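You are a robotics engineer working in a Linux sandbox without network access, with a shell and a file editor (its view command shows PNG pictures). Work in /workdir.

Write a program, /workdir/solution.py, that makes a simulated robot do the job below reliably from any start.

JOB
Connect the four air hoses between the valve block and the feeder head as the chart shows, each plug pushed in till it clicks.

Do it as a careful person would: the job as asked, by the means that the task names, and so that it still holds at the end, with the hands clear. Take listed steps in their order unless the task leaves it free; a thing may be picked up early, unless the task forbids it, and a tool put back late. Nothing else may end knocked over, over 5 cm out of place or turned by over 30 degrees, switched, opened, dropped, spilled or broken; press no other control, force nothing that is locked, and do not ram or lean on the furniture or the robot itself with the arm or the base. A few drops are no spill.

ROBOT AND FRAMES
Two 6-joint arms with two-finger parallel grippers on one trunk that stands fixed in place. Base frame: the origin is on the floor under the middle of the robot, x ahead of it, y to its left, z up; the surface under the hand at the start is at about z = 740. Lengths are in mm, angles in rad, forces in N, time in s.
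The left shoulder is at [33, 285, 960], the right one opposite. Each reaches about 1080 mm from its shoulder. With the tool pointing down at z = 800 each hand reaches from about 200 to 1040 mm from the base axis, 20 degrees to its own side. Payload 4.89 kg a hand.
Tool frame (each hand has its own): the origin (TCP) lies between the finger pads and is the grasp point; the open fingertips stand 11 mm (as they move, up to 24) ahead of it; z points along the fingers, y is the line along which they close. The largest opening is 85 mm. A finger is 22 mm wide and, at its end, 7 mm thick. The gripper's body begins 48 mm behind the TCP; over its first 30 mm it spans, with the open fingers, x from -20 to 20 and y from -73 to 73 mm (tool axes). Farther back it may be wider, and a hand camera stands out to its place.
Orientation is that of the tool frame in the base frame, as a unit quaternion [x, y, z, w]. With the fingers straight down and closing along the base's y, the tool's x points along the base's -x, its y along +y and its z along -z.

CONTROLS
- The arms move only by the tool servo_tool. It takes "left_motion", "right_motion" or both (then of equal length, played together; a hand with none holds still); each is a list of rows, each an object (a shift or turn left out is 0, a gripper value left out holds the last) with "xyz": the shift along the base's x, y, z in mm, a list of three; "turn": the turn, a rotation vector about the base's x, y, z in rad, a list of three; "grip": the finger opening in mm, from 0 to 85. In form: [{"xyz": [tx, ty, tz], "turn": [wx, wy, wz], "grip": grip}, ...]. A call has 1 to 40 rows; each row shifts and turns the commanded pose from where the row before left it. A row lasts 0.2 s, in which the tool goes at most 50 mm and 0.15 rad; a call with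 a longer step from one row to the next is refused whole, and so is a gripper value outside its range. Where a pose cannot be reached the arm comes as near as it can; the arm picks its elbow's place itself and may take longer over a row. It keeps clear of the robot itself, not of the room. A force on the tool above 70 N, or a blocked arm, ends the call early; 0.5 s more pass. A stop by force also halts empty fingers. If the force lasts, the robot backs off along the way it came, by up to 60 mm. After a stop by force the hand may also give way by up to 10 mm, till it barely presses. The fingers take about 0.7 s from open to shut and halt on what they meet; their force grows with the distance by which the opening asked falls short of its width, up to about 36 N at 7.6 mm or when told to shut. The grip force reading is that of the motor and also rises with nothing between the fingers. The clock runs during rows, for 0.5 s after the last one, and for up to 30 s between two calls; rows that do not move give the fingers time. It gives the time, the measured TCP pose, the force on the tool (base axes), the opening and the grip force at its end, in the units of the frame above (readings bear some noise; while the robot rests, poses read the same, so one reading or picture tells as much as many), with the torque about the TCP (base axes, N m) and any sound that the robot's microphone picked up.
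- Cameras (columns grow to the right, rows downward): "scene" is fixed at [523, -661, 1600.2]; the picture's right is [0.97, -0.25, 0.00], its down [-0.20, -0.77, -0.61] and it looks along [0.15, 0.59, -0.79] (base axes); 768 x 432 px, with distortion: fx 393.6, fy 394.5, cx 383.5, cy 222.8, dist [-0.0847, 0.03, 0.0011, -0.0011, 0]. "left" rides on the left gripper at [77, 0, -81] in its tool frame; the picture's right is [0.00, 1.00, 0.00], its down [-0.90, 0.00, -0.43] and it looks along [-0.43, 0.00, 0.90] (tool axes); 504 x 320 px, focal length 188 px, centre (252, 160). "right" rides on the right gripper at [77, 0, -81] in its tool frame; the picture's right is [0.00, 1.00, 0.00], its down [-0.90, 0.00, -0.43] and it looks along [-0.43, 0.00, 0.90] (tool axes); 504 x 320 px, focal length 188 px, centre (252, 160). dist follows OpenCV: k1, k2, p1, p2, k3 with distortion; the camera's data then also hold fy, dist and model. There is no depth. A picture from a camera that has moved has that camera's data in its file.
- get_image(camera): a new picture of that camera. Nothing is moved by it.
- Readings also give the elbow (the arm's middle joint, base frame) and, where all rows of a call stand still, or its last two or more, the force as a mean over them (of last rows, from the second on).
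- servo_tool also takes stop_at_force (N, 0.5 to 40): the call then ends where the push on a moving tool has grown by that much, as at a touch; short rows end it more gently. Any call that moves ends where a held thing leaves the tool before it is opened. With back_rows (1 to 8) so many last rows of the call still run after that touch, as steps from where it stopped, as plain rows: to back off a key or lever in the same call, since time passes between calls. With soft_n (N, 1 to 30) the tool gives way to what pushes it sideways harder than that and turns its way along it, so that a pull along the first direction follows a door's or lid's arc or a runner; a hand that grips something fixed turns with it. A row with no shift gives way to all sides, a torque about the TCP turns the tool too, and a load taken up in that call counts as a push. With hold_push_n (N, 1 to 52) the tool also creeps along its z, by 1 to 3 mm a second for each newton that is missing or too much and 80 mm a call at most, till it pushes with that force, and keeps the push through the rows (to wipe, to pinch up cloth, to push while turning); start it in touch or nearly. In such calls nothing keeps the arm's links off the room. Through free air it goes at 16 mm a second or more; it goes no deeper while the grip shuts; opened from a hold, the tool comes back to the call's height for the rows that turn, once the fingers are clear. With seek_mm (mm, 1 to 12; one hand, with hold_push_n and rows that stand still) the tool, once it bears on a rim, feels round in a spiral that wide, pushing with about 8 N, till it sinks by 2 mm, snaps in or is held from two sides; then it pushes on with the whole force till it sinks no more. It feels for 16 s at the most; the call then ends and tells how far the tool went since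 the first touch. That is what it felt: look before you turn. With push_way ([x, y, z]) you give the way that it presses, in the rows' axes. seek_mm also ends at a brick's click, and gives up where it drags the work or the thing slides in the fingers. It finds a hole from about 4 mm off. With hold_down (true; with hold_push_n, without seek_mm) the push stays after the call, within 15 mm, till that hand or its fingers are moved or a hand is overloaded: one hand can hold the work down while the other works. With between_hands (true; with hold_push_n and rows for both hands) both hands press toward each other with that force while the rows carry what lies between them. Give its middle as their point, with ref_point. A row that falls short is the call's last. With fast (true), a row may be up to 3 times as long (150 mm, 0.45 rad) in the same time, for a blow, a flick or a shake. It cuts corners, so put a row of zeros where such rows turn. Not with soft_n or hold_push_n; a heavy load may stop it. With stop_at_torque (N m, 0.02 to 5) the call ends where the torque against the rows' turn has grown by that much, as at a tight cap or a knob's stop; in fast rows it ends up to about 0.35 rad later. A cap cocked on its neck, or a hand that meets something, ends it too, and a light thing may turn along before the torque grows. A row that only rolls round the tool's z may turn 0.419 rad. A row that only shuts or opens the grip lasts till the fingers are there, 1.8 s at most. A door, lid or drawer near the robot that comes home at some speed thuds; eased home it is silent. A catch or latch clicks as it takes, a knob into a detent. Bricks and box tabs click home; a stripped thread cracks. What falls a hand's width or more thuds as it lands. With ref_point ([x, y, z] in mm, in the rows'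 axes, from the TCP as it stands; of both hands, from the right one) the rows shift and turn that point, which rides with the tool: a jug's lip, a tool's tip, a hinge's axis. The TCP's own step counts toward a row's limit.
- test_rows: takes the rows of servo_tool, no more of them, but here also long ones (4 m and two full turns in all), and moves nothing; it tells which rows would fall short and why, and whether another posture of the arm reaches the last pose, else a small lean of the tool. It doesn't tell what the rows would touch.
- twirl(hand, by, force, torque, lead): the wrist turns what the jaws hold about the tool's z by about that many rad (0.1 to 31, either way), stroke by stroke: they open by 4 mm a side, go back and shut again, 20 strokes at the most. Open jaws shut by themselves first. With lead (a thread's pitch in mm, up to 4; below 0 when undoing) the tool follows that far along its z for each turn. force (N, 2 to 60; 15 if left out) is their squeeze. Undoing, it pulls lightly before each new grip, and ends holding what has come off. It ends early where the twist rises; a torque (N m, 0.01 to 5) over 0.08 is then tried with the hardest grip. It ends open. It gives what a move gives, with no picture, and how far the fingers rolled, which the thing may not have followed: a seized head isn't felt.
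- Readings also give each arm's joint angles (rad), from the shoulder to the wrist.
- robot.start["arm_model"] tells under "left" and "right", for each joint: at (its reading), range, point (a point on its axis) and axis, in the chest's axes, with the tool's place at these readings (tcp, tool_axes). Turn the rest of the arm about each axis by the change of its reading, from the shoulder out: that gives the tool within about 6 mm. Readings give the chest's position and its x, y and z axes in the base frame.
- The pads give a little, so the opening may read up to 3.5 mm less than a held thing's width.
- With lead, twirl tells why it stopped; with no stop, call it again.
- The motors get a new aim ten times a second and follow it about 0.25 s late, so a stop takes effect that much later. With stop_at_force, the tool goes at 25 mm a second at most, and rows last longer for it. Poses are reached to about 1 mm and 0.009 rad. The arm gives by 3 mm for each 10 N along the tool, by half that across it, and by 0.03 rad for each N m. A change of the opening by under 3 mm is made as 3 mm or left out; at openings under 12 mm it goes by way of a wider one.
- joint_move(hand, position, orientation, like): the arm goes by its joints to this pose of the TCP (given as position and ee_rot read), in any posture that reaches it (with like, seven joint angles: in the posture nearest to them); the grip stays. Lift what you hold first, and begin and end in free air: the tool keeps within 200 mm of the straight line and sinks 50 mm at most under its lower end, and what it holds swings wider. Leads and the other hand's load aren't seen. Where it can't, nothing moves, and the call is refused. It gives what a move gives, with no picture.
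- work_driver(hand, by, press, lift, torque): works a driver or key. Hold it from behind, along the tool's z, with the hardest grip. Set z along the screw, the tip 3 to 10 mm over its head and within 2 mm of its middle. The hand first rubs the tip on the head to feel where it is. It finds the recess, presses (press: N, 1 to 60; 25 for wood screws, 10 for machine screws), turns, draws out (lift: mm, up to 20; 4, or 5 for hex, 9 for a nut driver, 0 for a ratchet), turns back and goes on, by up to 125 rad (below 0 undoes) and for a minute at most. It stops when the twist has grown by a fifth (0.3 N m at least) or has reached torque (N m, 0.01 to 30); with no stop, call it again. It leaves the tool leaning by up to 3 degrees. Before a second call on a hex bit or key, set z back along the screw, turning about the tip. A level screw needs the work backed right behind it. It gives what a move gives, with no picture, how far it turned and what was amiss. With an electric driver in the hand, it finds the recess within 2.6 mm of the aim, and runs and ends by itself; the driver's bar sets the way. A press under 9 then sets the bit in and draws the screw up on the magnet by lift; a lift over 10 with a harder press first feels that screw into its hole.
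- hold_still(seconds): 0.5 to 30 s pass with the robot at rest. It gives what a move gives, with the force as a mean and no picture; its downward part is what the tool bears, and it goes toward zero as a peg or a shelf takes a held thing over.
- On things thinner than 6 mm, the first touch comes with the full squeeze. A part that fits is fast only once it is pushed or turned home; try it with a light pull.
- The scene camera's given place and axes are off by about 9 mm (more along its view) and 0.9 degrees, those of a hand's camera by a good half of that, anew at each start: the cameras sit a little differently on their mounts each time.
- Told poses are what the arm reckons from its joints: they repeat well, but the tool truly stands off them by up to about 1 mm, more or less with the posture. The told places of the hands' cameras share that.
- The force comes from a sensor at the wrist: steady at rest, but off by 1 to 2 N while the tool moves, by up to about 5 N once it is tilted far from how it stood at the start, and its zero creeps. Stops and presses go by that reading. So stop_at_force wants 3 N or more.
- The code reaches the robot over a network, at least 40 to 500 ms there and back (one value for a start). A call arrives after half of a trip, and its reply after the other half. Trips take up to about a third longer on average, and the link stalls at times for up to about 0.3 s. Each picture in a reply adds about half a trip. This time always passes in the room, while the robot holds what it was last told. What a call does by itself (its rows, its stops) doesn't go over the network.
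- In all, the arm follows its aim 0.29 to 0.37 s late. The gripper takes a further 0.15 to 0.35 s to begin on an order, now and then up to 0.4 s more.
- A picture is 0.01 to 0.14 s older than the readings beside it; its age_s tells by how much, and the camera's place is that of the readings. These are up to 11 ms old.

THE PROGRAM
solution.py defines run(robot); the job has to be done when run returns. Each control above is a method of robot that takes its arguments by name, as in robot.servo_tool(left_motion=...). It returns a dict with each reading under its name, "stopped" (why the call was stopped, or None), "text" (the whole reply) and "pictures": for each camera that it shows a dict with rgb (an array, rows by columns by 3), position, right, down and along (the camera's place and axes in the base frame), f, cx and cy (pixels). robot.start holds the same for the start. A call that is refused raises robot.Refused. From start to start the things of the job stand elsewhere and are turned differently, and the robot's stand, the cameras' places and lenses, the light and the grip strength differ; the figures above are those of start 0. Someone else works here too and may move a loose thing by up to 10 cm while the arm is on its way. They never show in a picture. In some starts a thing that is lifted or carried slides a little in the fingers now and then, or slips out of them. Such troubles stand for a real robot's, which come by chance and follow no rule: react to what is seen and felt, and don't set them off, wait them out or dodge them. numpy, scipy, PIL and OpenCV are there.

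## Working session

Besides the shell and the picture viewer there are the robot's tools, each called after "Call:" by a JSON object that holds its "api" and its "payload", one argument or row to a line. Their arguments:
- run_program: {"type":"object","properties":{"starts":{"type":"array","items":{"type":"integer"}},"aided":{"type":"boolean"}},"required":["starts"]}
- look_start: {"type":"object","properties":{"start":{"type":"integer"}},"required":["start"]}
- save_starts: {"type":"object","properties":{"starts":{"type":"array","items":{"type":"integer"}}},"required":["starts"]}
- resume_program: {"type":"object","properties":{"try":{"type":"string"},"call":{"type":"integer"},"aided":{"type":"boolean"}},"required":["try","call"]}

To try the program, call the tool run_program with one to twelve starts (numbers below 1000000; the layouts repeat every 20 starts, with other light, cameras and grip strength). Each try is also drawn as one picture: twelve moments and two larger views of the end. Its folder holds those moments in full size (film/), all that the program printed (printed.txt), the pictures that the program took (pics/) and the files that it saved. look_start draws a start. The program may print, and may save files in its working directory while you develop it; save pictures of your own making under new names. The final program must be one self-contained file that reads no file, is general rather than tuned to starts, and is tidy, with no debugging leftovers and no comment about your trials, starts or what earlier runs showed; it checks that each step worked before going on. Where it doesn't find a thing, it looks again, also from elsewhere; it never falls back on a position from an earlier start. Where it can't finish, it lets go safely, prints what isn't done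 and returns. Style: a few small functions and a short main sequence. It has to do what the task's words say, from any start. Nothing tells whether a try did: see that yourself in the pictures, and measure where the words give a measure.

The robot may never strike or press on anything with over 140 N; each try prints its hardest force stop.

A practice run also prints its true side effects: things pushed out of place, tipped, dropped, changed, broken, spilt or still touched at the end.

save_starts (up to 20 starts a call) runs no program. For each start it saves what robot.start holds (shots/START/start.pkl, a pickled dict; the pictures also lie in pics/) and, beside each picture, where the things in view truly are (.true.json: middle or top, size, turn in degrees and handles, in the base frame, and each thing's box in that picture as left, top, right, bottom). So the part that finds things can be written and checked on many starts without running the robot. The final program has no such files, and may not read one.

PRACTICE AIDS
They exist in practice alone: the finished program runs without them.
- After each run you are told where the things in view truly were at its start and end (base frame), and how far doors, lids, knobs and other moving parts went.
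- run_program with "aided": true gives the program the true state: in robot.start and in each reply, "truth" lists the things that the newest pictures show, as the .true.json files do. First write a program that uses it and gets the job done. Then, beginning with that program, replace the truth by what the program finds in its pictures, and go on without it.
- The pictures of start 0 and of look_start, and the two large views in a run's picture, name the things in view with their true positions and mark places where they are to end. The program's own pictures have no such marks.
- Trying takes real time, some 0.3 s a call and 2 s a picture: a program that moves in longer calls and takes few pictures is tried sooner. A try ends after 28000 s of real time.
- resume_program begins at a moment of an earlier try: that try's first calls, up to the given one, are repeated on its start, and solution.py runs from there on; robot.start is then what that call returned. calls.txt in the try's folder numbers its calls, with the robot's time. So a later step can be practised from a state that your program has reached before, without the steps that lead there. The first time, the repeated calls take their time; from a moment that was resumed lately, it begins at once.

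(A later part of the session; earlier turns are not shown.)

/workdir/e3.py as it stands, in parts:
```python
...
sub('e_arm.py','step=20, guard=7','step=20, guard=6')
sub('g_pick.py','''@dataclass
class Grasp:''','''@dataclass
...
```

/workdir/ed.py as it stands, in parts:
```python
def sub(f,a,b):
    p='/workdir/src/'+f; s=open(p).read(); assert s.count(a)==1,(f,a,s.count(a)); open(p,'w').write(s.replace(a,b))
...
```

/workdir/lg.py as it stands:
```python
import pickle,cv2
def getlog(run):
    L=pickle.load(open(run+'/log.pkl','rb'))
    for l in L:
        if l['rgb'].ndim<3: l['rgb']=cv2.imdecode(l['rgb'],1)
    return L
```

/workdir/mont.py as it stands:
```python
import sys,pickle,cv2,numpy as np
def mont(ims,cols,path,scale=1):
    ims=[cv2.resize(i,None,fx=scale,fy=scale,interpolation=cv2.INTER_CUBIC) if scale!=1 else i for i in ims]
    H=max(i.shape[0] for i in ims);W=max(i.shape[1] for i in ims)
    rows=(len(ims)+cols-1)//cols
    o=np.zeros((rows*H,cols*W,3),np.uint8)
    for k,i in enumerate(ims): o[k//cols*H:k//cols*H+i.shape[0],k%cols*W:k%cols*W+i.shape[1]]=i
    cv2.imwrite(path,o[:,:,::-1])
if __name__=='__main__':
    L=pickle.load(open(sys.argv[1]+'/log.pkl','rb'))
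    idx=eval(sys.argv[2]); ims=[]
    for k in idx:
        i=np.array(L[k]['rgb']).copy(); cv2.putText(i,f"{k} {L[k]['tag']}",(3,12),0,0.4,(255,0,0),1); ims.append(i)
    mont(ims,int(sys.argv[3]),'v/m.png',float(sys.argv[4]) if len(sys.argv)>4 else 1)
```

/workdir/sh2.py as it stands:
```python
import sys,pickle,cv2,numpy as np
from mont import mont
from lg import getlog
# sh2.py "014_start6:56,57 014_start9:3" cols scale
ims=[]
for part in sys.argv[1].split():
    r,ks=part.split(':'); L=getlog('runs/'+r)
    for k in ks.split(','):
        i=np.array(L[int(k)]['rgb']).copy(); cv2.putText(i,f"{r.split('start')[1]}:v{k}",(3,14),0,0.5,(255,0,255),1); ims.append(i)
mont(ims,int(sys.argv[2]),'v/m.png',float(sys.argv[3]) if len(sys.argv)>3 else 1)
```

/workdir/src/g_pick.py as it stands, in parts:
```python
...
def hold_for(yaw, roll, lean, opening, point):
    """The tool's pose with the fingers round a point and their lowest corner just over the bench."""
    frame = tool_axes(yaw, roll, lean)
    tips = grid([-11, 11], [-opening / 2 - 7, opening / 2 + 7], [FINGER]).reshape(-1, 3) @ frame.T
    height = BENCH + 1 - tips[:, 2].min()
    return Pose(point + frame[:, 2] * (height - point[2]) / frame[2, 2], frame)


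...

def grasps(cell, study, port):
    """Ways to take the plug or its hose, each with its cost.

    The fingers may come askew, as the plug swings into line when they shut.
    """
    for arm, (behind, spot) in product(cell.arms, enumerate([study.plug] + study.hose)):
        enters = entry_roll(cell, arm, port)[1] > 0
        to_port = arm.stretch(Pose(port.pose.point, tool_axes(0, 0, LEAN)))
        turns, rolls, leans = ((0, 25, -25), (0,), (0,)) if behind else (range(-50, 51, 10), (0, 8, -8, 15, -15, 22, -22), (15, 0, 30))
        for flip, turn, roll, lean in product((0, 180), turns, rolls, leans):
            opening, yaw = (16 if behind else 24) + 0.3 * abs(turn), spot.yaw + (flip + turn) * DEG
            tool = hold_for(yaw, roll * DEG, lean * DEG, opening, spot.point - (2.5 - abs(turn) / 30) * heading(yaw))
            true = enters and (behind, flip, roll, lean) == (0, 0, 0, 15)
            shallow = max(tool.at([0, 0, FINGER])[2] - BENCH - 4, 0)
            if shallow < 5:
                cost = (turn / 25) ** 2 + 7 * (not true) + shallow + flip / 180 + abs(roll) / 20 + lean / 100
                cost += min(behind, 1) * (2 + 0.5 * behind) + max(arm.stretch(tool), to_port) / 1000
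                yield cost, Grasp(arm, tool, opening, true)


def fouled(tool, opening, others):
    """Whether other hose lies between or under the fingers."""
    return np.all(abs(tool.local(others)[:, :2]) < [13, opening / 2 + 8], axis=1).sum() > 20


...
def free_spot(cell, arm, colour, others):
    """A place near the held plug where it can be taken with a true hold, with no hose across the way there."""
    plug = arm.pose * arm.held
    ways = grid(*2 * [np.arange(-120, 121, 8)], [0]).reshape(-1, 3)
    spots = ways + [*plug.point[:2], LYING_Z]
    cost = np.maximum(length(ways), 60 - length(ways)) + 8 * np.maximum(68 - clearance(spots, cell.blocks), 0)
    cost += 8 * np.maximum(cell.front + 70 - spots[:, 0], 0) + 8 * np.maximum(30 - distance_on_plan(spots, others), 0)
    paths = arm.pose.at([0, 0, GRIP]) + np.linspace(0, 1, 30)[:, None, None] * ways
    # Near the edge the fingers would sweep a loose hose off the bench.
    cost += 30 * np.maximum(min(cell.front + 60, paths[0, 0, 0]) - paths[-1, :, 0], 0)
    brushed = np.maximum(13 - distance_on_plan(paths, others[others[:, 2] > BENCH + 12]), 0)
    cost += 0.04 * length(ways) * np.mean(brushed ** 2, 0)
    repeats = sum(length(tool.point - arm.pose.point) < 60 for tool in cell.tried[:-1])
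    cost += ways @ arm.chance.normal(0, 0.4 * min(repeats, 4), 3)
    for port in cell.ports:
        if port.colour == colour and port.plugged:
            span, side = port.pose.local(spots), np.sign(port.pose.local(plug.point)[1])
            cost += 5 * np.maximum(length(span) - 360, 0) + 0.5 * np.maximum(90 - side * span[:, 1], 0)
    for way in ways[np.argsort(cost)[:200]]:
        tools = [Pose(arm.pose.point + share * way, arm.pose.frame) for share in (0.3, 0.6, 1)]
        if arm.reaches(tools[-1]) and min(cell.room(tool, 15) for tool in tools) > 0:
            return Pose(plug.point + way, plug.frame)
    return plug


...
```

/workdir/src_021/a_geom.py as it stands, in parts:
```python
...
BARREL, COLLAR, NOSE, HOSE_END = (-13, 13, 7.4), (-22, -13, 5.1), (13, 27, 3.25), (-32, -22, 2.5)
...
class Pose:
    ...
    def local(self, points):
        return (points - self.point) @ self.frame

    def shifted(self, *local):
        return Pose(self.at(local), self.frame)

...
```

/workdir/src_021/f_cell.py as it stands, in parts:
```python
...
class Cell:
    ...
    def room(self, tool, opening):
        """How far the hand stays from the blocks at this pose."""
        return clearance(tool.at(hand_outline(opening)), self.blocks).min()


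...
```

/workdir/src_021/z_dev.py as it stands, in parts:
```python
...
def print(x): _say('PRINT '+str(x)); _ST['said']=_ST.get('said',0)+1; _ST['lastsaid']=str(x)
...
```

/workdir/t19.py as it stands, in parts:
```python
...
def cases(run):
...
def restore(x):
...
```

View /workdir/v/m.png

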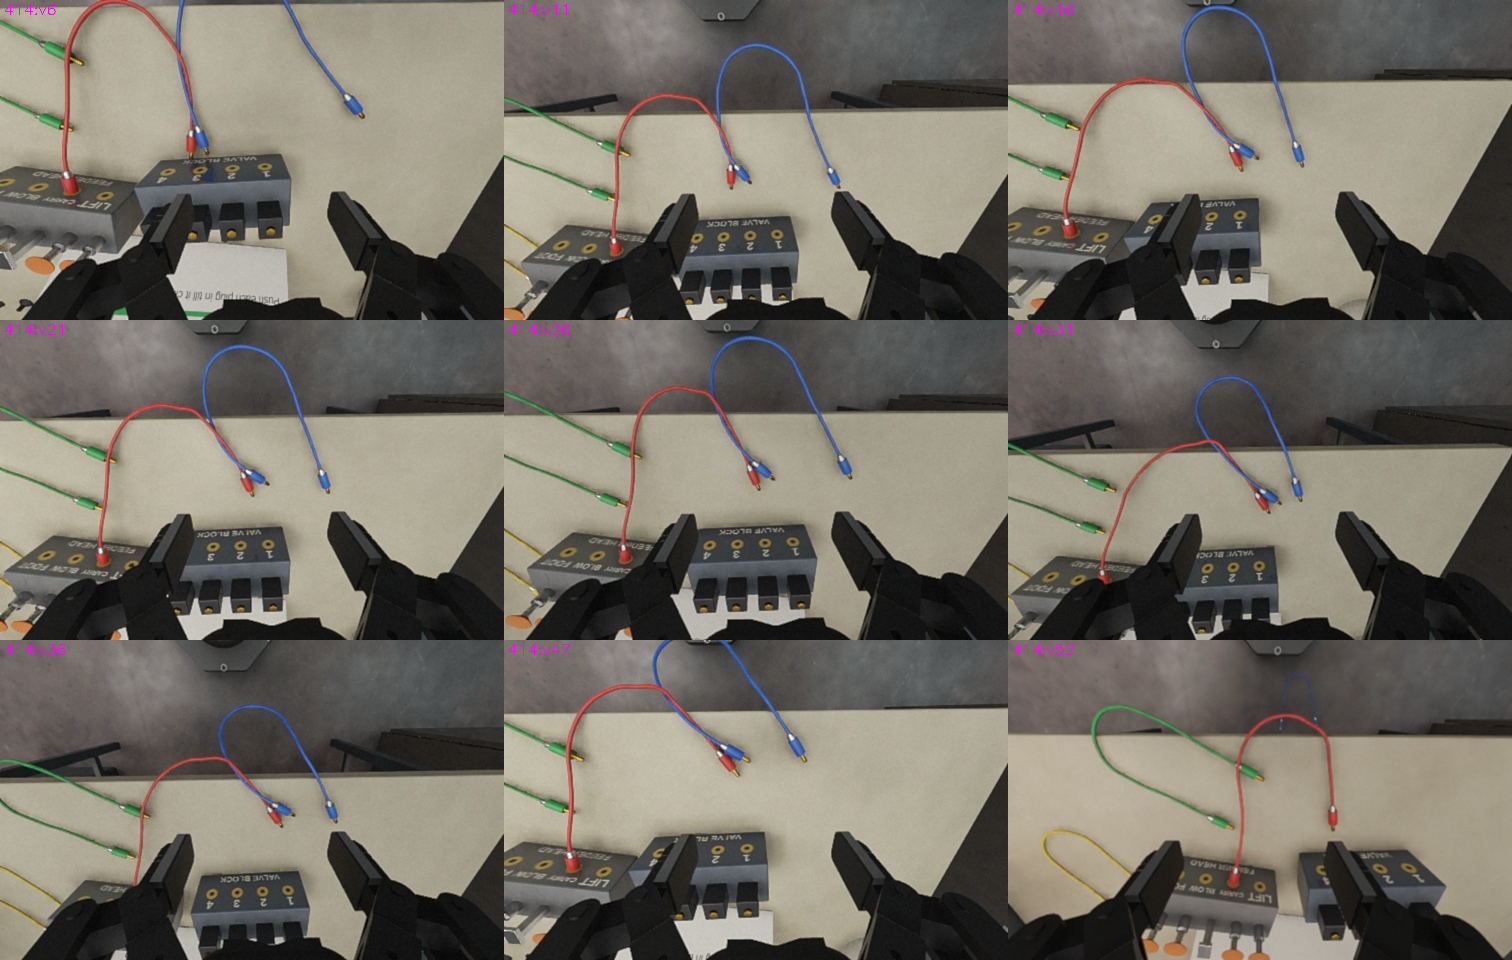

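```bash
cd /workdir && python3 mkres.py 021_start414 blue red
```

```text
(no output)
```

Call:
{"api": "resume_program", "payload": {
  "try": "021_start414",
  "call": 125
}}

```text
start 414: the program ran to its end; ended at 1827 s after 744 calls; force stops 0; side effects: none; picture: runs/023_start414/film.png
truly, at the start (base frame, mm): red hose middle [556.0, 185.0, 746.0]; red plug middle [634.0, 66.0, 747.0], turned -163.0 degrees; red plug middle [543.0, 56.0, 747.0], turned -164.0 degrees; yellow hose middle [720.0, -403.0, 743.0]; yellow plug middle [801.0, -292.0, 747.0], turned -57.0 degrees; yellow plug middle [855.0, -376.0, 747.0], turned -57.0 degrees; blue hose middle [561.0, 324.0, 745.0]; blue plug middle [685.0, 395.0, 747.0], turned -82.0 degrees; blue plug middle [687.0, 299.0, 748.0], turned -75.0 degrees; green hose middle [511.0, -229.0, 743.0]; green plug middle [530.0, -92.0, 747.0], turned -29.0 degrees; green plug middle [617.0, -141.0, 747.0], turned -29.0 degrees; feeder head middle [746.0, -151.0, 805.0], turned -101.0 degrees; valve block middle [719.0, 97.0, 801.0], turned -88.0 degrees
truly, at the end (base frame, mm): red hose middle [574.0, 16.0, 772.0]; red plug middle [664.0, 164.0, 788.0], turned -89.0 degrees; red plug middle [701.0, -118.0, 788.0], turned -101.0 degrees; yellow hose middle [720.0, -403.0, 743.0]; yellow plug middle [801.0, -292.0, 747.0], turned -57.0 degrees; yellow plug middle [855.0, -376.0, 747.0], turned -57.0 degrees; blue hose middle [535.0, 76.0, 755.0]; blue plug middle [669.0, 72.0, 788.0], turned -88.0 degrees; blue plug middle [588.0, 177.0, 748.0], turned -37.0 degrees; green hose middle [504.0, -239.0, 741.0]; green plug middle [520.0, -115.0, 748.0], turned -37.0 degrees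; green plug middle [616.0, -142.0, 748.0], turned -32.0 degrees; valve block middle [719.0, 97.0, 801.0], turned -88.0 degrees; feeder head middle [746.0, -151.0, 805.0], turned -101.0 degrees; hose chart middle [959.0, -7.0, 873.0], turned -99.0 degrees
6 ['1', 'CARRY', '3']
```

```bash
cd /workdir; d=$(ls -d runs/*_start414 | tail -1); echo $d; grep -n "connect \|pick_up  \|plan G\|free_spot\|thud\|PRINT\|fit \[v[0-9]* v[0-9]*\] " $d/trace.txt | cut -c1-150
```

```text
runs/023_start414
6:  14  256.9 connect  blue
7:  19  266.3  fit [v6 v7] P(600.2,294.6,747.2 y45.7 p0.4 s0.81) moved[-2.96, 1.16, -0.19]
8:  19  266.3  fit [v6 v7] P(646.9,70.2,749.5 y12.9 p-2.6 s0.82) moved[-2.1, 0.46, 2.12]
10:  25  273.8  pick_up   blue@3
11:  25  273.8   plan G(left [46.0, 0.0, 15.0] o24.0 True w85.1) at [-2.0, 0.0, -0.0] dyaw 0 hose8
24:  66  355.4  fit [v14 v15] P(638.6,68.1,750.4 y32.0 p-2.7 s0.81) moved[-1.06, -0.37, 2.99]
26:  72  361.6  pick_up   blue@FOOT
27:  72  361.6   plan G(right [31.0, 0.0, -0.0] o16.0 False w84.8) at [-54.0, 2.0, -8.0] dyaw -1 hose7
32:  81  387.6   free_spot -> P(615.0,4.3,759.4 y31.8 p-2.9 s0.00)
33:  91  412.5  fit [v19 v20] P(618.0,10.7,748.9 y35.7 p-4.7 s0.80) moved[-1.23, 0.84, 1.52]
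35:  98  424.6  pick_up   blue@FOOT
36:  98  424.6   plan G(right [31.0, 0.0, -0.0] o16.0 False w85.1) at [-40.0, 1.0, -8.0] dyaw -5 hose7
41: 107  450.5   free_spot -> P(586.2,18.6,757.9 y35.6 p-5.7 s0.00)
42: 118  479.3  fit [v24 v25] P(608.1,25.0,749.5 y35.9 p-6.2 s0.80) moved[-1.86, 1.39, 2.06]
44: 124  485.5  pick_up   blue@FOOT
45: 124  485.5   plan G(right [31.0, 0.0, -0.0] o16.0 False w26.1) at [-40.0, 1.0, -10.0] dyaw -5 hose8
50: 133  511.7   free_spot -> P(616.2,-30.8,758.5 y36.3 p-7.5 s0.00)
51: 143  535.9  fit [v29 v30] P(635.2,-26.5,748.3 y18.3 p-5.8 s0.80) moved[-1.39, 0.78, 0.91]
53: 149  542.0  pick_up   blue@FOOT
54: 149  542.0   plan G(right [12.0, 0.0, -0.0] o16.0 False w85.1) at [-40.0, 2.0, -8.0] dyaw -6 hose6
59: 157  562.3   free_spot -> P(611.3,-2.7,758.2 y17.9 p-6.4 s0.00)
60: 168  590.8  fit [v34 v35] P(610.8,1.9,749.0 y24.5 p-6.6 s0.80) moved[-3.47, -1.06, 1.63]
62: 174  596.6  pick_up   blue@FOOT
63: 174  596.6   plan G(right [20.0, 0.0, -0.0] o16.0 False w26.1) at [-40.0, 1.0, -9.0] dyaw -4 hose6
68: 183  622.4   free_spot -> P(619.0,-62.2,757.9 y24.8 p-7.2 s0.00)
69: 193  647.4  fit [v39 v40] P(640.8,-56.0,748.5 y-1.6 p-4.1 s0.80) moved[-2.51, 0.36, 1.14]
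71: 199  653.3  pick_up   blue@FOOT
72: 199  653.3   plan G(right [-7.0, 0.0, -0.0] o16.0 False w85.1) at [-40.0, 2.0, -6.0] dyaw -6 hose7
77: 207  673.9   free_spot -> P(585.0,-80.2,757.4 y-1.4 p-4.8 s0.00)
78: 217  697.3  fit [v44 v45] P(621.4,-66.6,749.0 y-8.7 p-5.4 s0.80) moved[-2.69, 0.11, 1.58]
80: 223  703.4  pick_up   blue@FOOT
81: 223  703.4   plan G(right [-8.0, 0.0, -0.0] o16.0 False w84.8) at [-40.0, -0.0, -9.0] dyaw 0 hose6
86: 231  723.9   free_spot -> P(621.2,-34.7,758.6 y-8.1 p-7.0 s0.00)
87: 241  747.5  fit [v49 v50] P(623.0,-26.2,748.6 y3.8 p-5.8 s0.80) moved[-2.24, -1.35, 1.24]
89: 247  753.8  pick_up   blue@FOOT
90: 247  753.8   plan G(right [3.0, 0.0, -0.0] o16.0 False w85.1) at [-41.0, 0.0, -8.0] dyaw -0 hose6
95: 255  773.5   free_spot -> P(583.0,-74.3,758.1 y3.9 p-6.2 s0.00)
96: 265  797.9  fit [v54 v55] P(591.6,-65.8,748.1 y8.1 p-5.8 s0.81) moved[-2.46, 0.11, 0.74]
98: 271  804.1  pick_up   blue@FOOT
99: 271  804.1   plan G(right [7.0, 0.0, -0.0] o16.0 False w85.1) at [-40.0, 0.0, -9.0] dyaw -1 hose7
104: 279  824.7   free_spot -> P(607.3,5.9,759.3 y7.9 p-7.2 s0.00)
105: 290  854.8  fit [v59 v60] P(611.4,13.0,748.6 y20.3 p-6.0 s0.81) moved[-1.19, -0.09, 1.2]
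107: 296  861.3  pick_up   blue@FOOT
108: 296  861.3   plan G(right [-7.0, 0.0, -0.0] o23.5 False w26.1) at [-38.0, 2.0, -9.0] dyaw -28 hose6
113: 305  888.7   free_spot -> P(579.2,-67.2,758.2 y20.5 p-7.3 s0.00)
114: 315  914.2  fit [v64 v65] P(622.0,-69.3,748.6 y-9.7 p-4.2 s0.79) moved[-2.24, -0.3, 1.18]
116: 321  920.7  pick_up   blue@FOOT
117: 321  920.7   plan G(right [-7.0, 0.0, -0.0] o16.0 False w84.8) at [-55.0, -0.0, -9.0] dyaw 2 hose5
122: 329  941.1   free_spot -> P(613.2,2.7,758.3 y-9.7 p-5.4 s0.00)
123: 340  971.1  fit [v69 v70] P(623.2,14.5,748.4 y10.3 p-4.7 s0.82) moved[-3.18, -0.26, 1.0]
125: 346  976.9  pick_up   blue@FOOT
126: 346  976.9   plan G(right [12.0, 0.0, -0.0] o16.0 False w26.1) at [-54.0, 1.0, -9.0] dyaw 1 hose7
131: 355 1003.1   free_spot -> P(598.7,-33.0,758.9 y10.6 p-5.4 s0.00)
132: 365 1027.1  fit [v74 v75] P(621.3,-21.6,747.2 y14.6 p-3.1 s0.80) moved[-1.62, 0.31, -0.19]
134: 371 1033.0  pick_up   blue@FOOT
135: 371 1033.0   plan G(right [13.0, 0.0, -0.0] o16.0 False w84.8) at [-53.0, 2.0, -10.0] dyaw -1 hose5
140: 379 1053.8   free_spot -> P(596.2,2.4,759.3 y14.4 p-6.0 s0.00)
141: 385 1073.6 connect  red
142: 390 1083.2  fit [v79 v80] P(624.8,-5.7,747.8 y-4.3 p-0.3 s0.83) moved[-0.88, 0.48, 0.44]
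144: 396 1090.3  pick_up   red@1
145: 396 1090.3   plan G(left [20.0, 0.0, -0.0] o16.0 False w85.1) at [-116.0, -22.0, -7.0] dyaw 24 hose5
150: 404 1111.4   free_spot -> P(625.2,-38.1,756.7 y-4.1 p-2.3 s0.00)
151: 415 1140.0  fit [v84 v85] P(636.7,-11.5,747.0 y1.2 p-1.1 s0.80) moved[-2.04, -1.04, -0.41]
152: 415 1140.0  fit [v84 v85] P(468.7,-69.4,747.7 y59.0 p3.1 s0.71) moved[-1.55, 1.52, 0.26]
154: 422 1152.7  pick_up   red@1
155: 422 1152.7   plan G(left [20.0, 0.0, -0.0] o16.0 False w84.8) at [-119.0, -22.0, -6.0] dyaw 19 hose6
160: 430 1173.6   free_spot -> P(636.5,-51.4,756.8 y0.4 p-1.8 s0.00)
161: 441 1202.1  fit [v89 v90] P(653.4,-23.1,747.0 y-7.5 p-1.0 s0.79) moved[-1.7, -0.43, -0.41]
163: 447 1208.6  pick_up   red@1
164: 447 1208.6   plan G(left [15.0, 0.0, -0.0] o16.0 False w26.4) at [-104.0, -20.0, -8.0] dyaw 23 hose4
169: 456 1238.2   free_spot -> P(652.9,-55.1,757.5 y-7.9 p-2.6 s0.00)
170: 467 1266.8  fit [v94 v95] P(653.1,-31.9,747.2 y3.3 p-2.4 s0.80) moved[-3.72, 0.28, -0.2]
172: 473 1273.1  pick_up   red@1
173: 473 1273.1   plan G(right [133.0, -15.0, -0.0] o39.0 False w85.1) at [-1.0, -1.0, 5.0] dyaw 130 hose1
178: 481 1296.1  PRINT red hose: the fingers missed the plug
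188: 505 1342.2  fit [v106 v107] P(675.9,-9.6,746.8 y-16.2 p0.6 s0.83) moved[-0.68, 0.45, -0.57]
190: 512 1354.5  pick_up   red@1
191: 512 1354.5   plan G(left [-15.0, 0.0, -0.0] o16.0 False w85.1) at [-40.0, -0.0, -3.0] dyaw 1 hose7
195: 521 1374.3  PRINT red hose: the left hand fell short of its goal
205: 544 1418.4  fit [v117 v118] P(676.9,-8.8,748.1 y-34.6 p-0.5 s0.82) moved[-0.93, 0.67, 0.74]
207: 550 1424.8  pick_up   red@1
208: 550 1424.8   plan G(left [-6.0, 0.0, -0.0] o16.0 False w85.1) at [-102.0, -27.0, -2.0] dyaw 29 hose7
212: 557 1444.0  PRINT red hose: the fingers missed the plug
222: 579 1486.7  fit [v128 v129] P(679.9,-10.7,748.3 y-26.8 p0.5 s0.82) moved[-1.59, 0.17, 0.85]
224: 585 1493.0  pick_up   red@1
225: 585 1493.0   plan G(left [-7.0, 0.0, -0.0] o16.0 False w85.1) at [-112.0, -25.0, -3.0] dyaw 19 hose7
229: 592 1512.2  PRINT red hose: the fingers missed the plug
239: 614 1555.4  fit [v139 v140] P(681.5,-11.4,747.6 y-19.4 p1.7 s0.82) moved[-0.46, 0.73, 0.23]
241: 620 1561.5  pick_up   red@1
242: 620 1561.5   plan G(left [-3.0, 0.0, -0.0] o16.0 False w85.1) at [-130.0, -24.0, -1.0] dyaw 17 hose7
247: 628 1582.4   free_spot -> P(673.4,-51.5,756.7 y-19.4 p0.8 s0.00)
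248: 639 1610.7  fit [v144 v145] P(676.4,-23.5,747.6 y0.5 p0.5 s0.79) moved[-2.78, -0.87, 0.25]
250: 645 1617.4  pick_up   red@1
251: 645 1617.4   plan G(left [20.0, 0.0, 15.0] o30.0 False w26.1) at [-2.0, -1.0, -0.0] dyaw 20 hose5
256: 654 1643.0  PRINT red hose: the fingers missed the plug
266: 676 1681.7  fit [v156 v157] P(680.7,-26.6,747.0 y-4.9 p-0.2 s0.82) moved[-0.72, 1.2, -0.41]
268: 682 1687.5  pick_up   red@1
269: 682 1687.5   plan G(left [0.0, 0.0, -0.0] o16.0 False w85.1) at [-117.0, -10.0, -4.0] dyaw 5 hose5
274: 691 1713.2   free_spot -> P(664.3,-58.4,758.8 y-5.0 p-0.6 s0.00)
275: 702 1741.1  fit [v161 v162] P(681.3,-49.2,746.9 y-7.2 p0.8 s0.78) moved[-2.96, -0.69, -0.52]
277: 708 1747.3  pick_up   red@1
278: 708 1747.3   plan G(left [13.0, 0.0, 15.0] o30.0 True w26.1) at [-2.0, -1.0, -0.0] dyaw 20 hose7
291: 744 1826.6 PRINT ['1', 'CARRY', '3']
```

```bash
cd /workdir && python3 sh2.py "023_start414:14,16,21,41,61,81,96,146,163" 3 1
```

```text
(no output)
```

View /workdir/v/m.png

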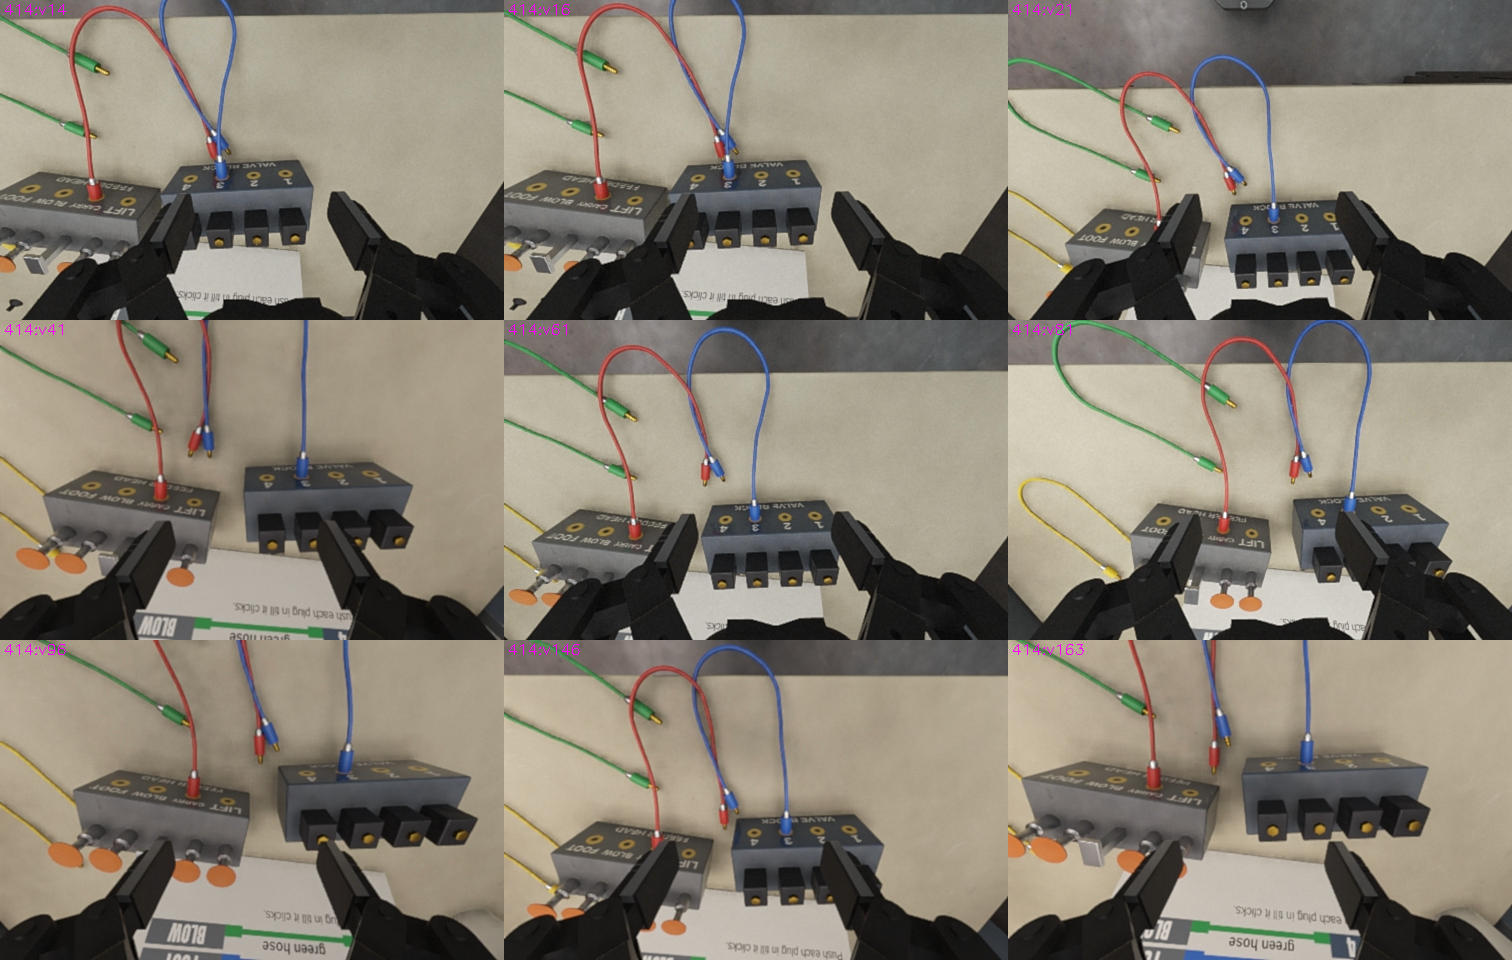

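```bash
cd /workdir && cat > t28.py <<'E'
from t19 import *
import t11
ims=[]
for run in ('021_start414','022_start414','023_start414'):
    for x in cases(run)[:16]:
        if x[0][5]: continue
        if run>'022': x=(x[0],x[1]|{'CARRY'},x[2])
        try: c,vs,st,port=restore(x)
        except Setback as e: print(e); continue
        p=st.plug
        def n(spot,op,roll=0):
            tool=hold_for(spot.yaw,0,0,op,spot.point); return int(np.all(abs(tool.local(st.others)[:, :2]) < [13, op / 2 + 8], axis=1).sum()), int(c.room(tool,op))
        print(run,x[0][2],x[0][1][0],'barrel',n(p,24),'nose',[n(p.shifted(a,0,0),12) for a in (26,30)],'hose',[n(h,16)[0] for h in st.hose])
        im=np.full((220,300,3),170,np.uint8)
        for q in p.local(st.others): cv2.circle(im,(int(180+2*q[0]),int(110-2*q[1])),1,(0,0,0),-1)
        for part in (BARREL,COLLAR,NOSE): cv2.rectangle(im,(int(180+2*part[0]),int(110-2*part[2])),(int(180+2*part[1]),int(110+2*part[2])),(255,0,0),1)
        for h in st.hose: q=p.local(h.point); cv2.circle(im,(int(180+2*q[0]),int(110-2*q[1])),3,(255,0,0),-1)
        cv2.putText(im,f'{run[:3]} {x[0][2]} {x[0][1][0]}',(3,14),0,0.5,(255,0,255),1); ims.append(im)
mont(ims[:25],5,'v/m.png',1)
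E
python3 t28.py
```

```text
021_start414 red 37 barrel (235, -4) nose [(2, -26), (2, -29)] hose [72, 92, 55, 56, 44, 23]
021_start414 red 42 barrel (194, 29) nose [(0, 11), (0, 7)] hose [66, 52, 46, 27, 14, 21, 15]
022_start414 red 8 barrel (259, -4) nose [(2, -25), (2, -29)] hose [59, 73, 50, 59, 47, 16, 0]
022_start414 red 13 barrel (186, 49) nose [(0, 33), (0, 29)] hose [39, 17, 6, 47, 42]
022_start414 red 18 barrel (196, 36) nose [(0, 17), (0, 14)] hose [37, 20, 1, 22, 62, 70, 5, 39]
022_start414 red 23 barrel (185, 43) nose [(0, 23), (0, 20)] hose [29, 20, 6, 15, 71, 68, 11, 48]
022_start414 red 28 barrel (241, 51) nose [(0, 29), (0, 26)] hose [72, 57, 53, 29, 4]
022_start414 red 33 barrel (246, 49) nose [(0, 29), (0, 26)] hose [72, 78, 36, 43, 47, 31, 15, 26]
022_start414 red 38 barrel (220, 71) nose [(0, 50), (0, 46)] hose [59, 40, 34, 18, 3, 0, 0, 12]
022_start414 red 49 barrel (267, 65) nose [(0, 45), (0, 42)] hose [76, 53, 24, 29, 15, 2, 0, 18]
023_start414 blue 16 barrel (422, -6) nose [(122, -19), (130, -23)] hose [48, 0, 15, 61, 95, 106]
023_start414 blue 21 barrel (326, 17) nose [(3, -1), (0, -3)] hose [15, 11, 57, 108, 142, 134, 101]
023_start414 blue 26 barrel (315, 17) nose [(0, -2), (0, -4)] hose [7, 41, 96, 126, 130, 108, 150, 81]
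023_start414 blue 31 barrel (391, 24) nose [(0, 1), (0, -1)] hose [12, 0, 30, 82, 96]
023_start414 blue 36 barrel (288, 24) nose [(0, 5), (0, 5)] hose [15, 59, 109, 140, 157, 143]
023_start414 blue 41 barrel (348, 6) nose [(0, -2), (0, -2)] hose [13, 0, 22, 62, 97, 99]
023_start414 blue 46 barrel (305, 24) nose [(0, 2), (0, 0)] hose [21, 5, 46, 84, 82, 50]
023_start414 blue 51 barrel (295, 29) nose [(0, 12), (0, 11)] hose [21, 17, 65, 113, 114, 104]
023_start414 blue 56 barrel (323, 46) nose [(0, 23), (0, 19)] hose [9, 41, 93, 124, 117, 110, 1]
023_start414 blue 61 barrel (292, 17) nose [(0, 0), (0, 0)] hose [6, 24, 72, 109, 106, 78]
023_start414 blue 66 barrel (273, 24) nose [(0, 2), (0, -1)] hose [18, 12, 36, 78]
023_start414 blue 71 barrel (393, 1) nose [(0, 2), (0, -1)] hose [30, 0, 32, 96, 122, 127, 126, 86]
023_start414 blue 76 barrel (311, 32) nose [(0, 14), (0, 10)] hose [17, 0, 20, 81, 102]
023_start414 red 81 barrel (176, 21) nose [(0, 3), (0, 1)] hose [68, 46, 65, 34, 10]
023_start414 red 86 barrel (157, 17) nose [(0, 0), (0, -4)] hose [105, 45, 40, 27, 6, 1]
```

View /workdir/v/m.png

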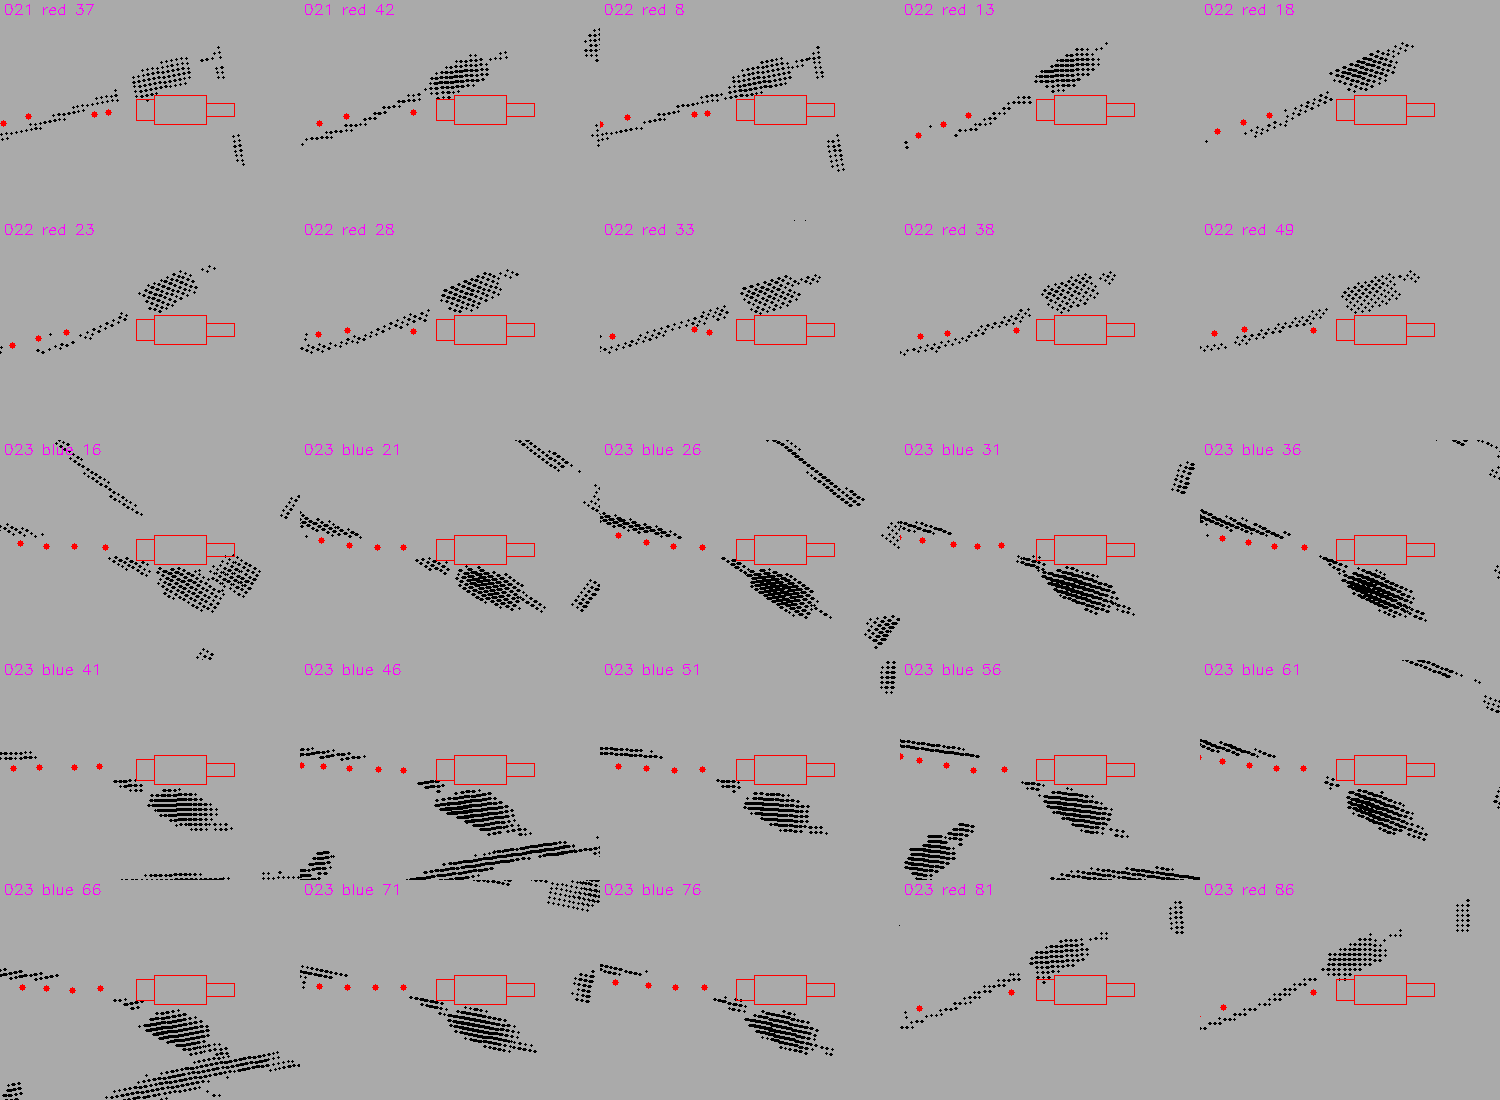

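```bash
cd /workdir && python3 - <<'E'
from ed import sub
sub('g_pick.py','''    # Near the edge the fingers would sweep a loose hose off the bench.
    cost += 30 * np.maximum(min(cell.front + 60, paths[0, 0, 0]) - paths[-1, :, 0], 0)
''','''    cost += 8 * np.maximum(cell.front + 10 - paths[-1, :, 0], 0)
''')
sub('g_pick.py','''    """Ways to take the plug or its hose, each with its cost.
''','''    """Ways to take the plug's barrel, else its nose, else its hose, each with its cost.
''')
sub('g_pick.py','''    for arm, (behind, spot) in product(cell.arms, enumerate([study.plug] + study.hose)):''','''    spots = [study.plug, study.plug.shifted(NOSE[1], 0, 0), *study.hose]
    for arm, (rank, spot) in product(cell.arms, enumerate(spots)):''')
s=open('src/g_pick.py').read()
i=s.index('def grasps'); j=s.index('def fouled')
import re
s=s[:i]+re.sub(r'\bbehind\b','rank',s[i:j]).replace('(2 + 0.5 * rank)','(1.5 + 0.5 * rank)')+s[j:]
open('src/g_pick.py','w').write(s)
E
sed -n '/^def grasps/,/^def fouled/p' src/g_pick.py; python3 t27.py 021 020 > /tmp/t27.out; python3 t19.py 021 | head -20; python3 t19.py 020 | head -20; python3 mkres.py 021_start414 red blue
```

```text
def grasps(cell, study, port):
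    """Ways to take the plug's barrel, else its nose, else its hose, each with its cost.

    The fingers may come askew, as the plug swings into line when they shut.
    """
    spots = [study.plug, study.plug.shifted(NOSE[1], 0, 0), *study.hose]
    for arm, (rank, spot) in product(cell.arms, enumerate(spots)):
        enters = entry_roll(cell, arm, port)[1] > 0
        to_port = arm.stretch(Pose(port.pose.point, tool_axes(0, 0, LEAN)))
        turns, rolls, leans = ((0, 25, -25), (0,), (0,)) if rank else (range(-50, 51, 10), (0, 8, -8, 15, -15, 22, -22), (15, 0, 30))
        for flip, turn, roll, lean in product((0, 180), turns, rolls, leans):
            opening, yaw = (16 if rank else 24) + 0.3 * abs(turn), spot.yaw + (flip + turn) * DEG
            tool = hold_for(yaw, roll * DEG, lean * DEG, opening, spot.point - (2.5 - abs(turn) / 30) * heading(yaw))
            true = enters and (rank, flip, roll, lean) == (0, 0, 0, 15)
            shallow = max(tool.at([0, 0, FINGER])[2] - BENCH - 4, 0)
            if shallow < 5:
                cost = (turn / 25) ** 2 + 7 * (not true) + shallow + flip / 180 + abs(roll) / 20 + lean / 100
                cost += min(rank, 1) * (1.5 + 0.5 * rank) + max(arm.stretch(tool), to_port) / 1000
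                yield cost, Grasp(arm, tool, opening, true)


def fouled(tool, opening, others):
021_start400  f>f-54
021_start402 
021_start403  f>f-129
021_start404  f>f-53 f>f1
021_start405  f>f-68
021_start406  f>f-82
021_start408  f>f-71
021_start409  f>f-40 f>f-40 f>f-38
021_start414  f>f-113 f>f25
021_start417  f>f-95 f>f25 f>f-53 f>f-1 f>f-41
021_start418  f>f-41 f>f-114 f>f-64 f>f1
021_start419 
020_start301  f>f-3
020_start303  f>f-3
020_start304  f>f-54 f>f-115 f>f-110 f>f-3 f>f-3 f>f-136
020_start307  f>f-55
020_start308  f>f-83 f>f-2 f>f-2
020_start309  f>f-41 f>f-2 f>f-40
020_start310  f>f-41
020_start311 
020_start312 
020_start313 
020_start315 
020_start316  f>f-58 f>f-39
```

Call:
{"api": "resume_program", "payload": {
  "try": "021_start414",
  "call": 125
}}

```text
start 414: the program ran to its end; ended at 1844 s after 953 calls; force stops 0; side effects: air blue hose a on the floor; air blue hose b on the floor; picture: runs/024_start414/film.png
truly, at the start (base frame, mm): red hose middle [556.0, 185.0, 746.0]; red plug middle [634.0, 66.0, 747.0], turned -163.0 degrees; red plug middle [543.0, 56.0, 747.0], turned -164.0 degrees; yellow hose middle [720.0, -403.0, 743.0]; yellow plug middle [801.0, -292.0, 747.0], turned -57.0 degrees; yellow plug middle [855.0, -376.0, 747.0], turned -57.0 degrees; blue hose middle [561.0, 324.0, 745.0]; blue plug middle [685.0, 395.0, 747.0], turned -82.0 degrees; blue plug middle [687.0, 299.0, 748.0], turned -75.0 degrees; green hose middle [511.0, -229.0, 743.0]; green plug middle [530.0, -92.0, 747.0], turned -29.0 degrees; green plug middle [617.0, -141.0, 747.0], turned -29.0 degrees; feeder head middle [746.0, -151.0, 805.0], turned -101.0 degrees; valve block middle [719.0, 97.0, 801.0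], turned -88.0 degrees
truly, at the end (base frame, mm): red hose middle [575.0, 21.0, 764.0]; red plug middle [664.0, 164.0, 788.0], turned -89.0 degrees; red plug middle [701.0, -118.0, 788.0], turned -102.0 degrees; yellow hose middle [720.0, -403.0, 743.0]; yellow plug middle [801.0, -292.0, 747.0], turned -57.0 degrees; yellow plug middle [855.0, -376.0, 747.0], turned -57.0 degrees; blue hose middle [437.0, -172.0, 3.0]; blue plug middle [529.0, -301.0, 8.0], turned -156.0 degrees; blue plug middle [431.0, -281.0, 8.0], turned -148.0 degrees; green hose middle [511.0, -229.0, 743.0]; green plug middle [530.0, -92.0, 748.0], turned -29.0 degrees; green plug middle [617.0, -141.0, 747.0], turned -29.0 degrees; feeder head middle [746.0, -151.0, 805.0], turned -101.0 degrees; valve block middle [719.0, 97.0, 801.0], turned -88.0 degrees; hose chart middle [959.0, -7.0, 873.0], turned -99.0 degrees
15 ['1', 'CARRY']
```

```bash
cd /workdir; d=$(ls -d runs/*_start414 | tail -1); echo $d; grep -n "connect \|pick_up ->\|plan G\|free_spot\|thud\|PRINT\|fit \[v[0-9]* v[0-9]*\] " $d/trace.txt | cut -c1-150
```

```text
runs/024_start414
6:  14  257.1 connect  red
7:  19  266.4  fit [v6 v7] P(654.5,52.8,745.9 y-9.6 p-0.2 s0.83) moved[-0.8, -0.51, -1.54]
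10:  25  272.8   plan G(left [18.0, 0.0, -0.0] o16.0 False w85.1) at [-123.0, -19.0, -5.0] dyaw 27 hose6
13:  32  291.9  pick_up -> G(left [18.0, 0.0, -0.0] o16.0 False w4.3)
15:  33  293.2   free_spot -> P(613.6,29.3,757.8 y-9.1 p-0.9 s0.00)
16:  43  317.4  fit [v11 v12] P(610.8,62.4,747.6 y6.4 p-1.1 s0.80) moved[-3.24, 0.94, 0.19]
19:  49  323.8   plan G(left [6.0, 0.0, -0.0] o16.0 False w85.1) at [25.0, 0.0, -1.0] dyaw 0 hose5
22:  56  342.2  pick_up -> G(left [6.0, 0.0, -0.0] o16.0 False w6.9)
24:  57  343.6   free_spot -> P(611.1,30.5,757.0 y5.9 p-1.9 s0.00)
25:  67  366.9  fit [v16 v17] P(611.7,33.3,747.2 y3.6 p0.2 s0.83) moved[-1.46, -0.05, -0.2]
28:  73  373.4   plan G(left [4.0, 0.0, -0.0] o16.0 False w85.1) at [25.0, -0.0, -1.0] dyaw 0 hose7
31:  80  392.5  pick_up -> G(left [4.0, 0.0, -0.0] o16.0 False w6.9)
33:  81  393.8   free_spot -> P(588.1,1.2,757.0 y3.6 p-2.2 s0.00)
34:  91  417.3  fit [v21 v22] P(588.4,5.7,746.8 y0.3 p0.0 s0.83) moved[-1.15, 0.6, -0.59]
37:  97  424.0   plan G(left [1.0, 0.0, -0.0] o16.0 False w85.1) at [25.0, 0.0, -2.0] dyaw 0 hose7
40: 104  443.1  pick_up -> G(left [1.0, 0.0, -0.0] o16.0 False w6.9)
42: 105  444.4   free_spot -> P(612.1,-10.5,757.2 y0.5 p-2.1 s0.00)
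43: 115  467.9  fit [v26 v27] P(612.6,-5.9,747.6 y-3.6 p-0.6 s0.83) moved[-1.48, 1.21, 0.23]
46: 121  474.1   plan G(left [-4.0, 0.0, -0.0] o16.0 False w85.1) at [25.0, 0.0, -2.0] dyaw 0 hose5
49: 128  493.0  pick_up -> G(left [-4.0, 0.0, -0.0] o16.0 False w6.9)
51: 129  494.3   free_spot -> P(596.6,114.1,757.1 y-3.9 p-1.7 s0.00)
52: 139  521.4  fit [v31 v32] P(598.8,111.3,746.7 y26.5 p-0.7 s0.83) moved[-1.65, 0.27, -0.72]
55: 145  527.7   plan G(left [26.0, 0.0, -0.0] o16.0 False w84.8) at [25.0, 0.0, -2.0] dyaw 0 hose6
58: 152  546.6  pick_up -> G(left [26.0, 0.0, -0.0] o16.0 False w6.9)
60: 153  547.9   free_spot -> P(598.5,79.3,756.7 y25.9 p-1.9 s0.00)
61: 163  571.6  fit [v36 v37] P(599.0,80.8,746.5 y25.0 p-0.3 s0.83) moved[0.38, 0.75, -0.89]
64: 169  577.6   plan G(left [25.0, 0.0, -0.0] o16.0 False w85.1) at [25.0, 0.0, -2.0] dyaw 0 hose8
67: 176  596.5  pick_up -> G(left [25.0, 0.0, -0.0] o16.0 False w6.9)
69: 177  597.8   free_spot -> P(606.8,144.9,756.7 y24.7 p-1.0 s0.00)
70: 187  621.8  fit [v41 v42] P(608.5,142.2,747.5 y35.8 p-0.0 s0.83) moved[-0.79, 0.1, 0.06]
73: 193  627.6   plan G(left [11.0, 0.0, -0.0] o23.5 False w85.1) at [25.0, 1.0, -3.0] dyaw -25 hose7
76: 200  646.7  pick_up -> G(left [11.0, 0.0, -0.0] o23.5 False w6.9)
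78: 201  648.0   free_spot -> P(608.9,109.9,756.9 y35.8 p0.0 s0.00)
79: 211  671.1  fit [v46 v47] P(602.6,122.2,746.4 y30.9 p0.1 s0.82) moved[-0.46, 0.21, -1.01]
82: 217  677.1   plan G(left [31.0, 0.0, -0.0] o16.0 False w85.1) at [25.0, -0.0, -1.0] dyaw 0 hose8
85: 224  696.2  pick_up -> G(left [31.0, 0.0, -0.0] o16.0 False w6.9)
87: 225  697.5   free_spot -> P(554.4,2.0,756.0 y30.7 p-1.0 s0.00)
88: 227  706.8     . left [575.3, 14.5, 765.2] F[-0.4, 0.4, 0.0] w6.9 heard: thud, thud stopped in row 12 (left hand): GUARD; the commanded pose now l
89: 235  724.2  fit [v51 v52] P(556.0,13.8,746.6 y42.5 p-1.3 s0.81) moved[-0.61, -0.15, -0.79]
92: 241  730.5   plan G(left [42.0, 0.0, 15.0] o24.0 True w85.1) at [-2.0, 0.0, -0.0] dyaw 0 hose8
96: 249  750.7  pick_up -> G(left [42.0, 0.0, 15.0] o24.0 True w14.9)
105: 275  801.4 connect  blue
106: 309  846.2  PRINT blue hose: no loose blue plug is to be seen
116: 359  922.7  PRINT blue hose: no loose blue plug is to be seen
126: 408  996.2  PRINT blue hose: no loose blue plug is to be seen
136: 456 1069.5  PRINT blue hose: no loose blue plug is to be seen
146: 504 1142.7  PRINT blue hose: no loose blue plug is to be seen
156: 552 1217.1  PRINT blue hose: no loose blue plug is to be seen
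166: 600 1298.2  PRINT blue hose: no loose blue plug is to be seen
176: 648 1371.4  PRINT blue hose: no loose blue plug is to be seen
186: 696 1447.4  PRINT blue hose: no loose blue plug is to be seen
196: 745 1520.4  PRINT blue hose: no loose blue plug is to be seen
206: 794 1592.4  PRINT blue hose: no loose blue plug is to be seen
216: 842 1664.9  PRINT blue hose: no loose blue plug is to be seen
226: 890 1740.6  PRINT blue hose: no loose blue plug is to be seen
236: 938 1818.1  PRINT blue hose: no loose blue plug is to be seen
246: 953 1843.2 PRINT ['1', 'CARRY']
```

```bash
cd /workdir && python3 sh2.py "024_start414:11,16,21,26,31,36,41,46,51" 3 1
```

```text
(no output)
```

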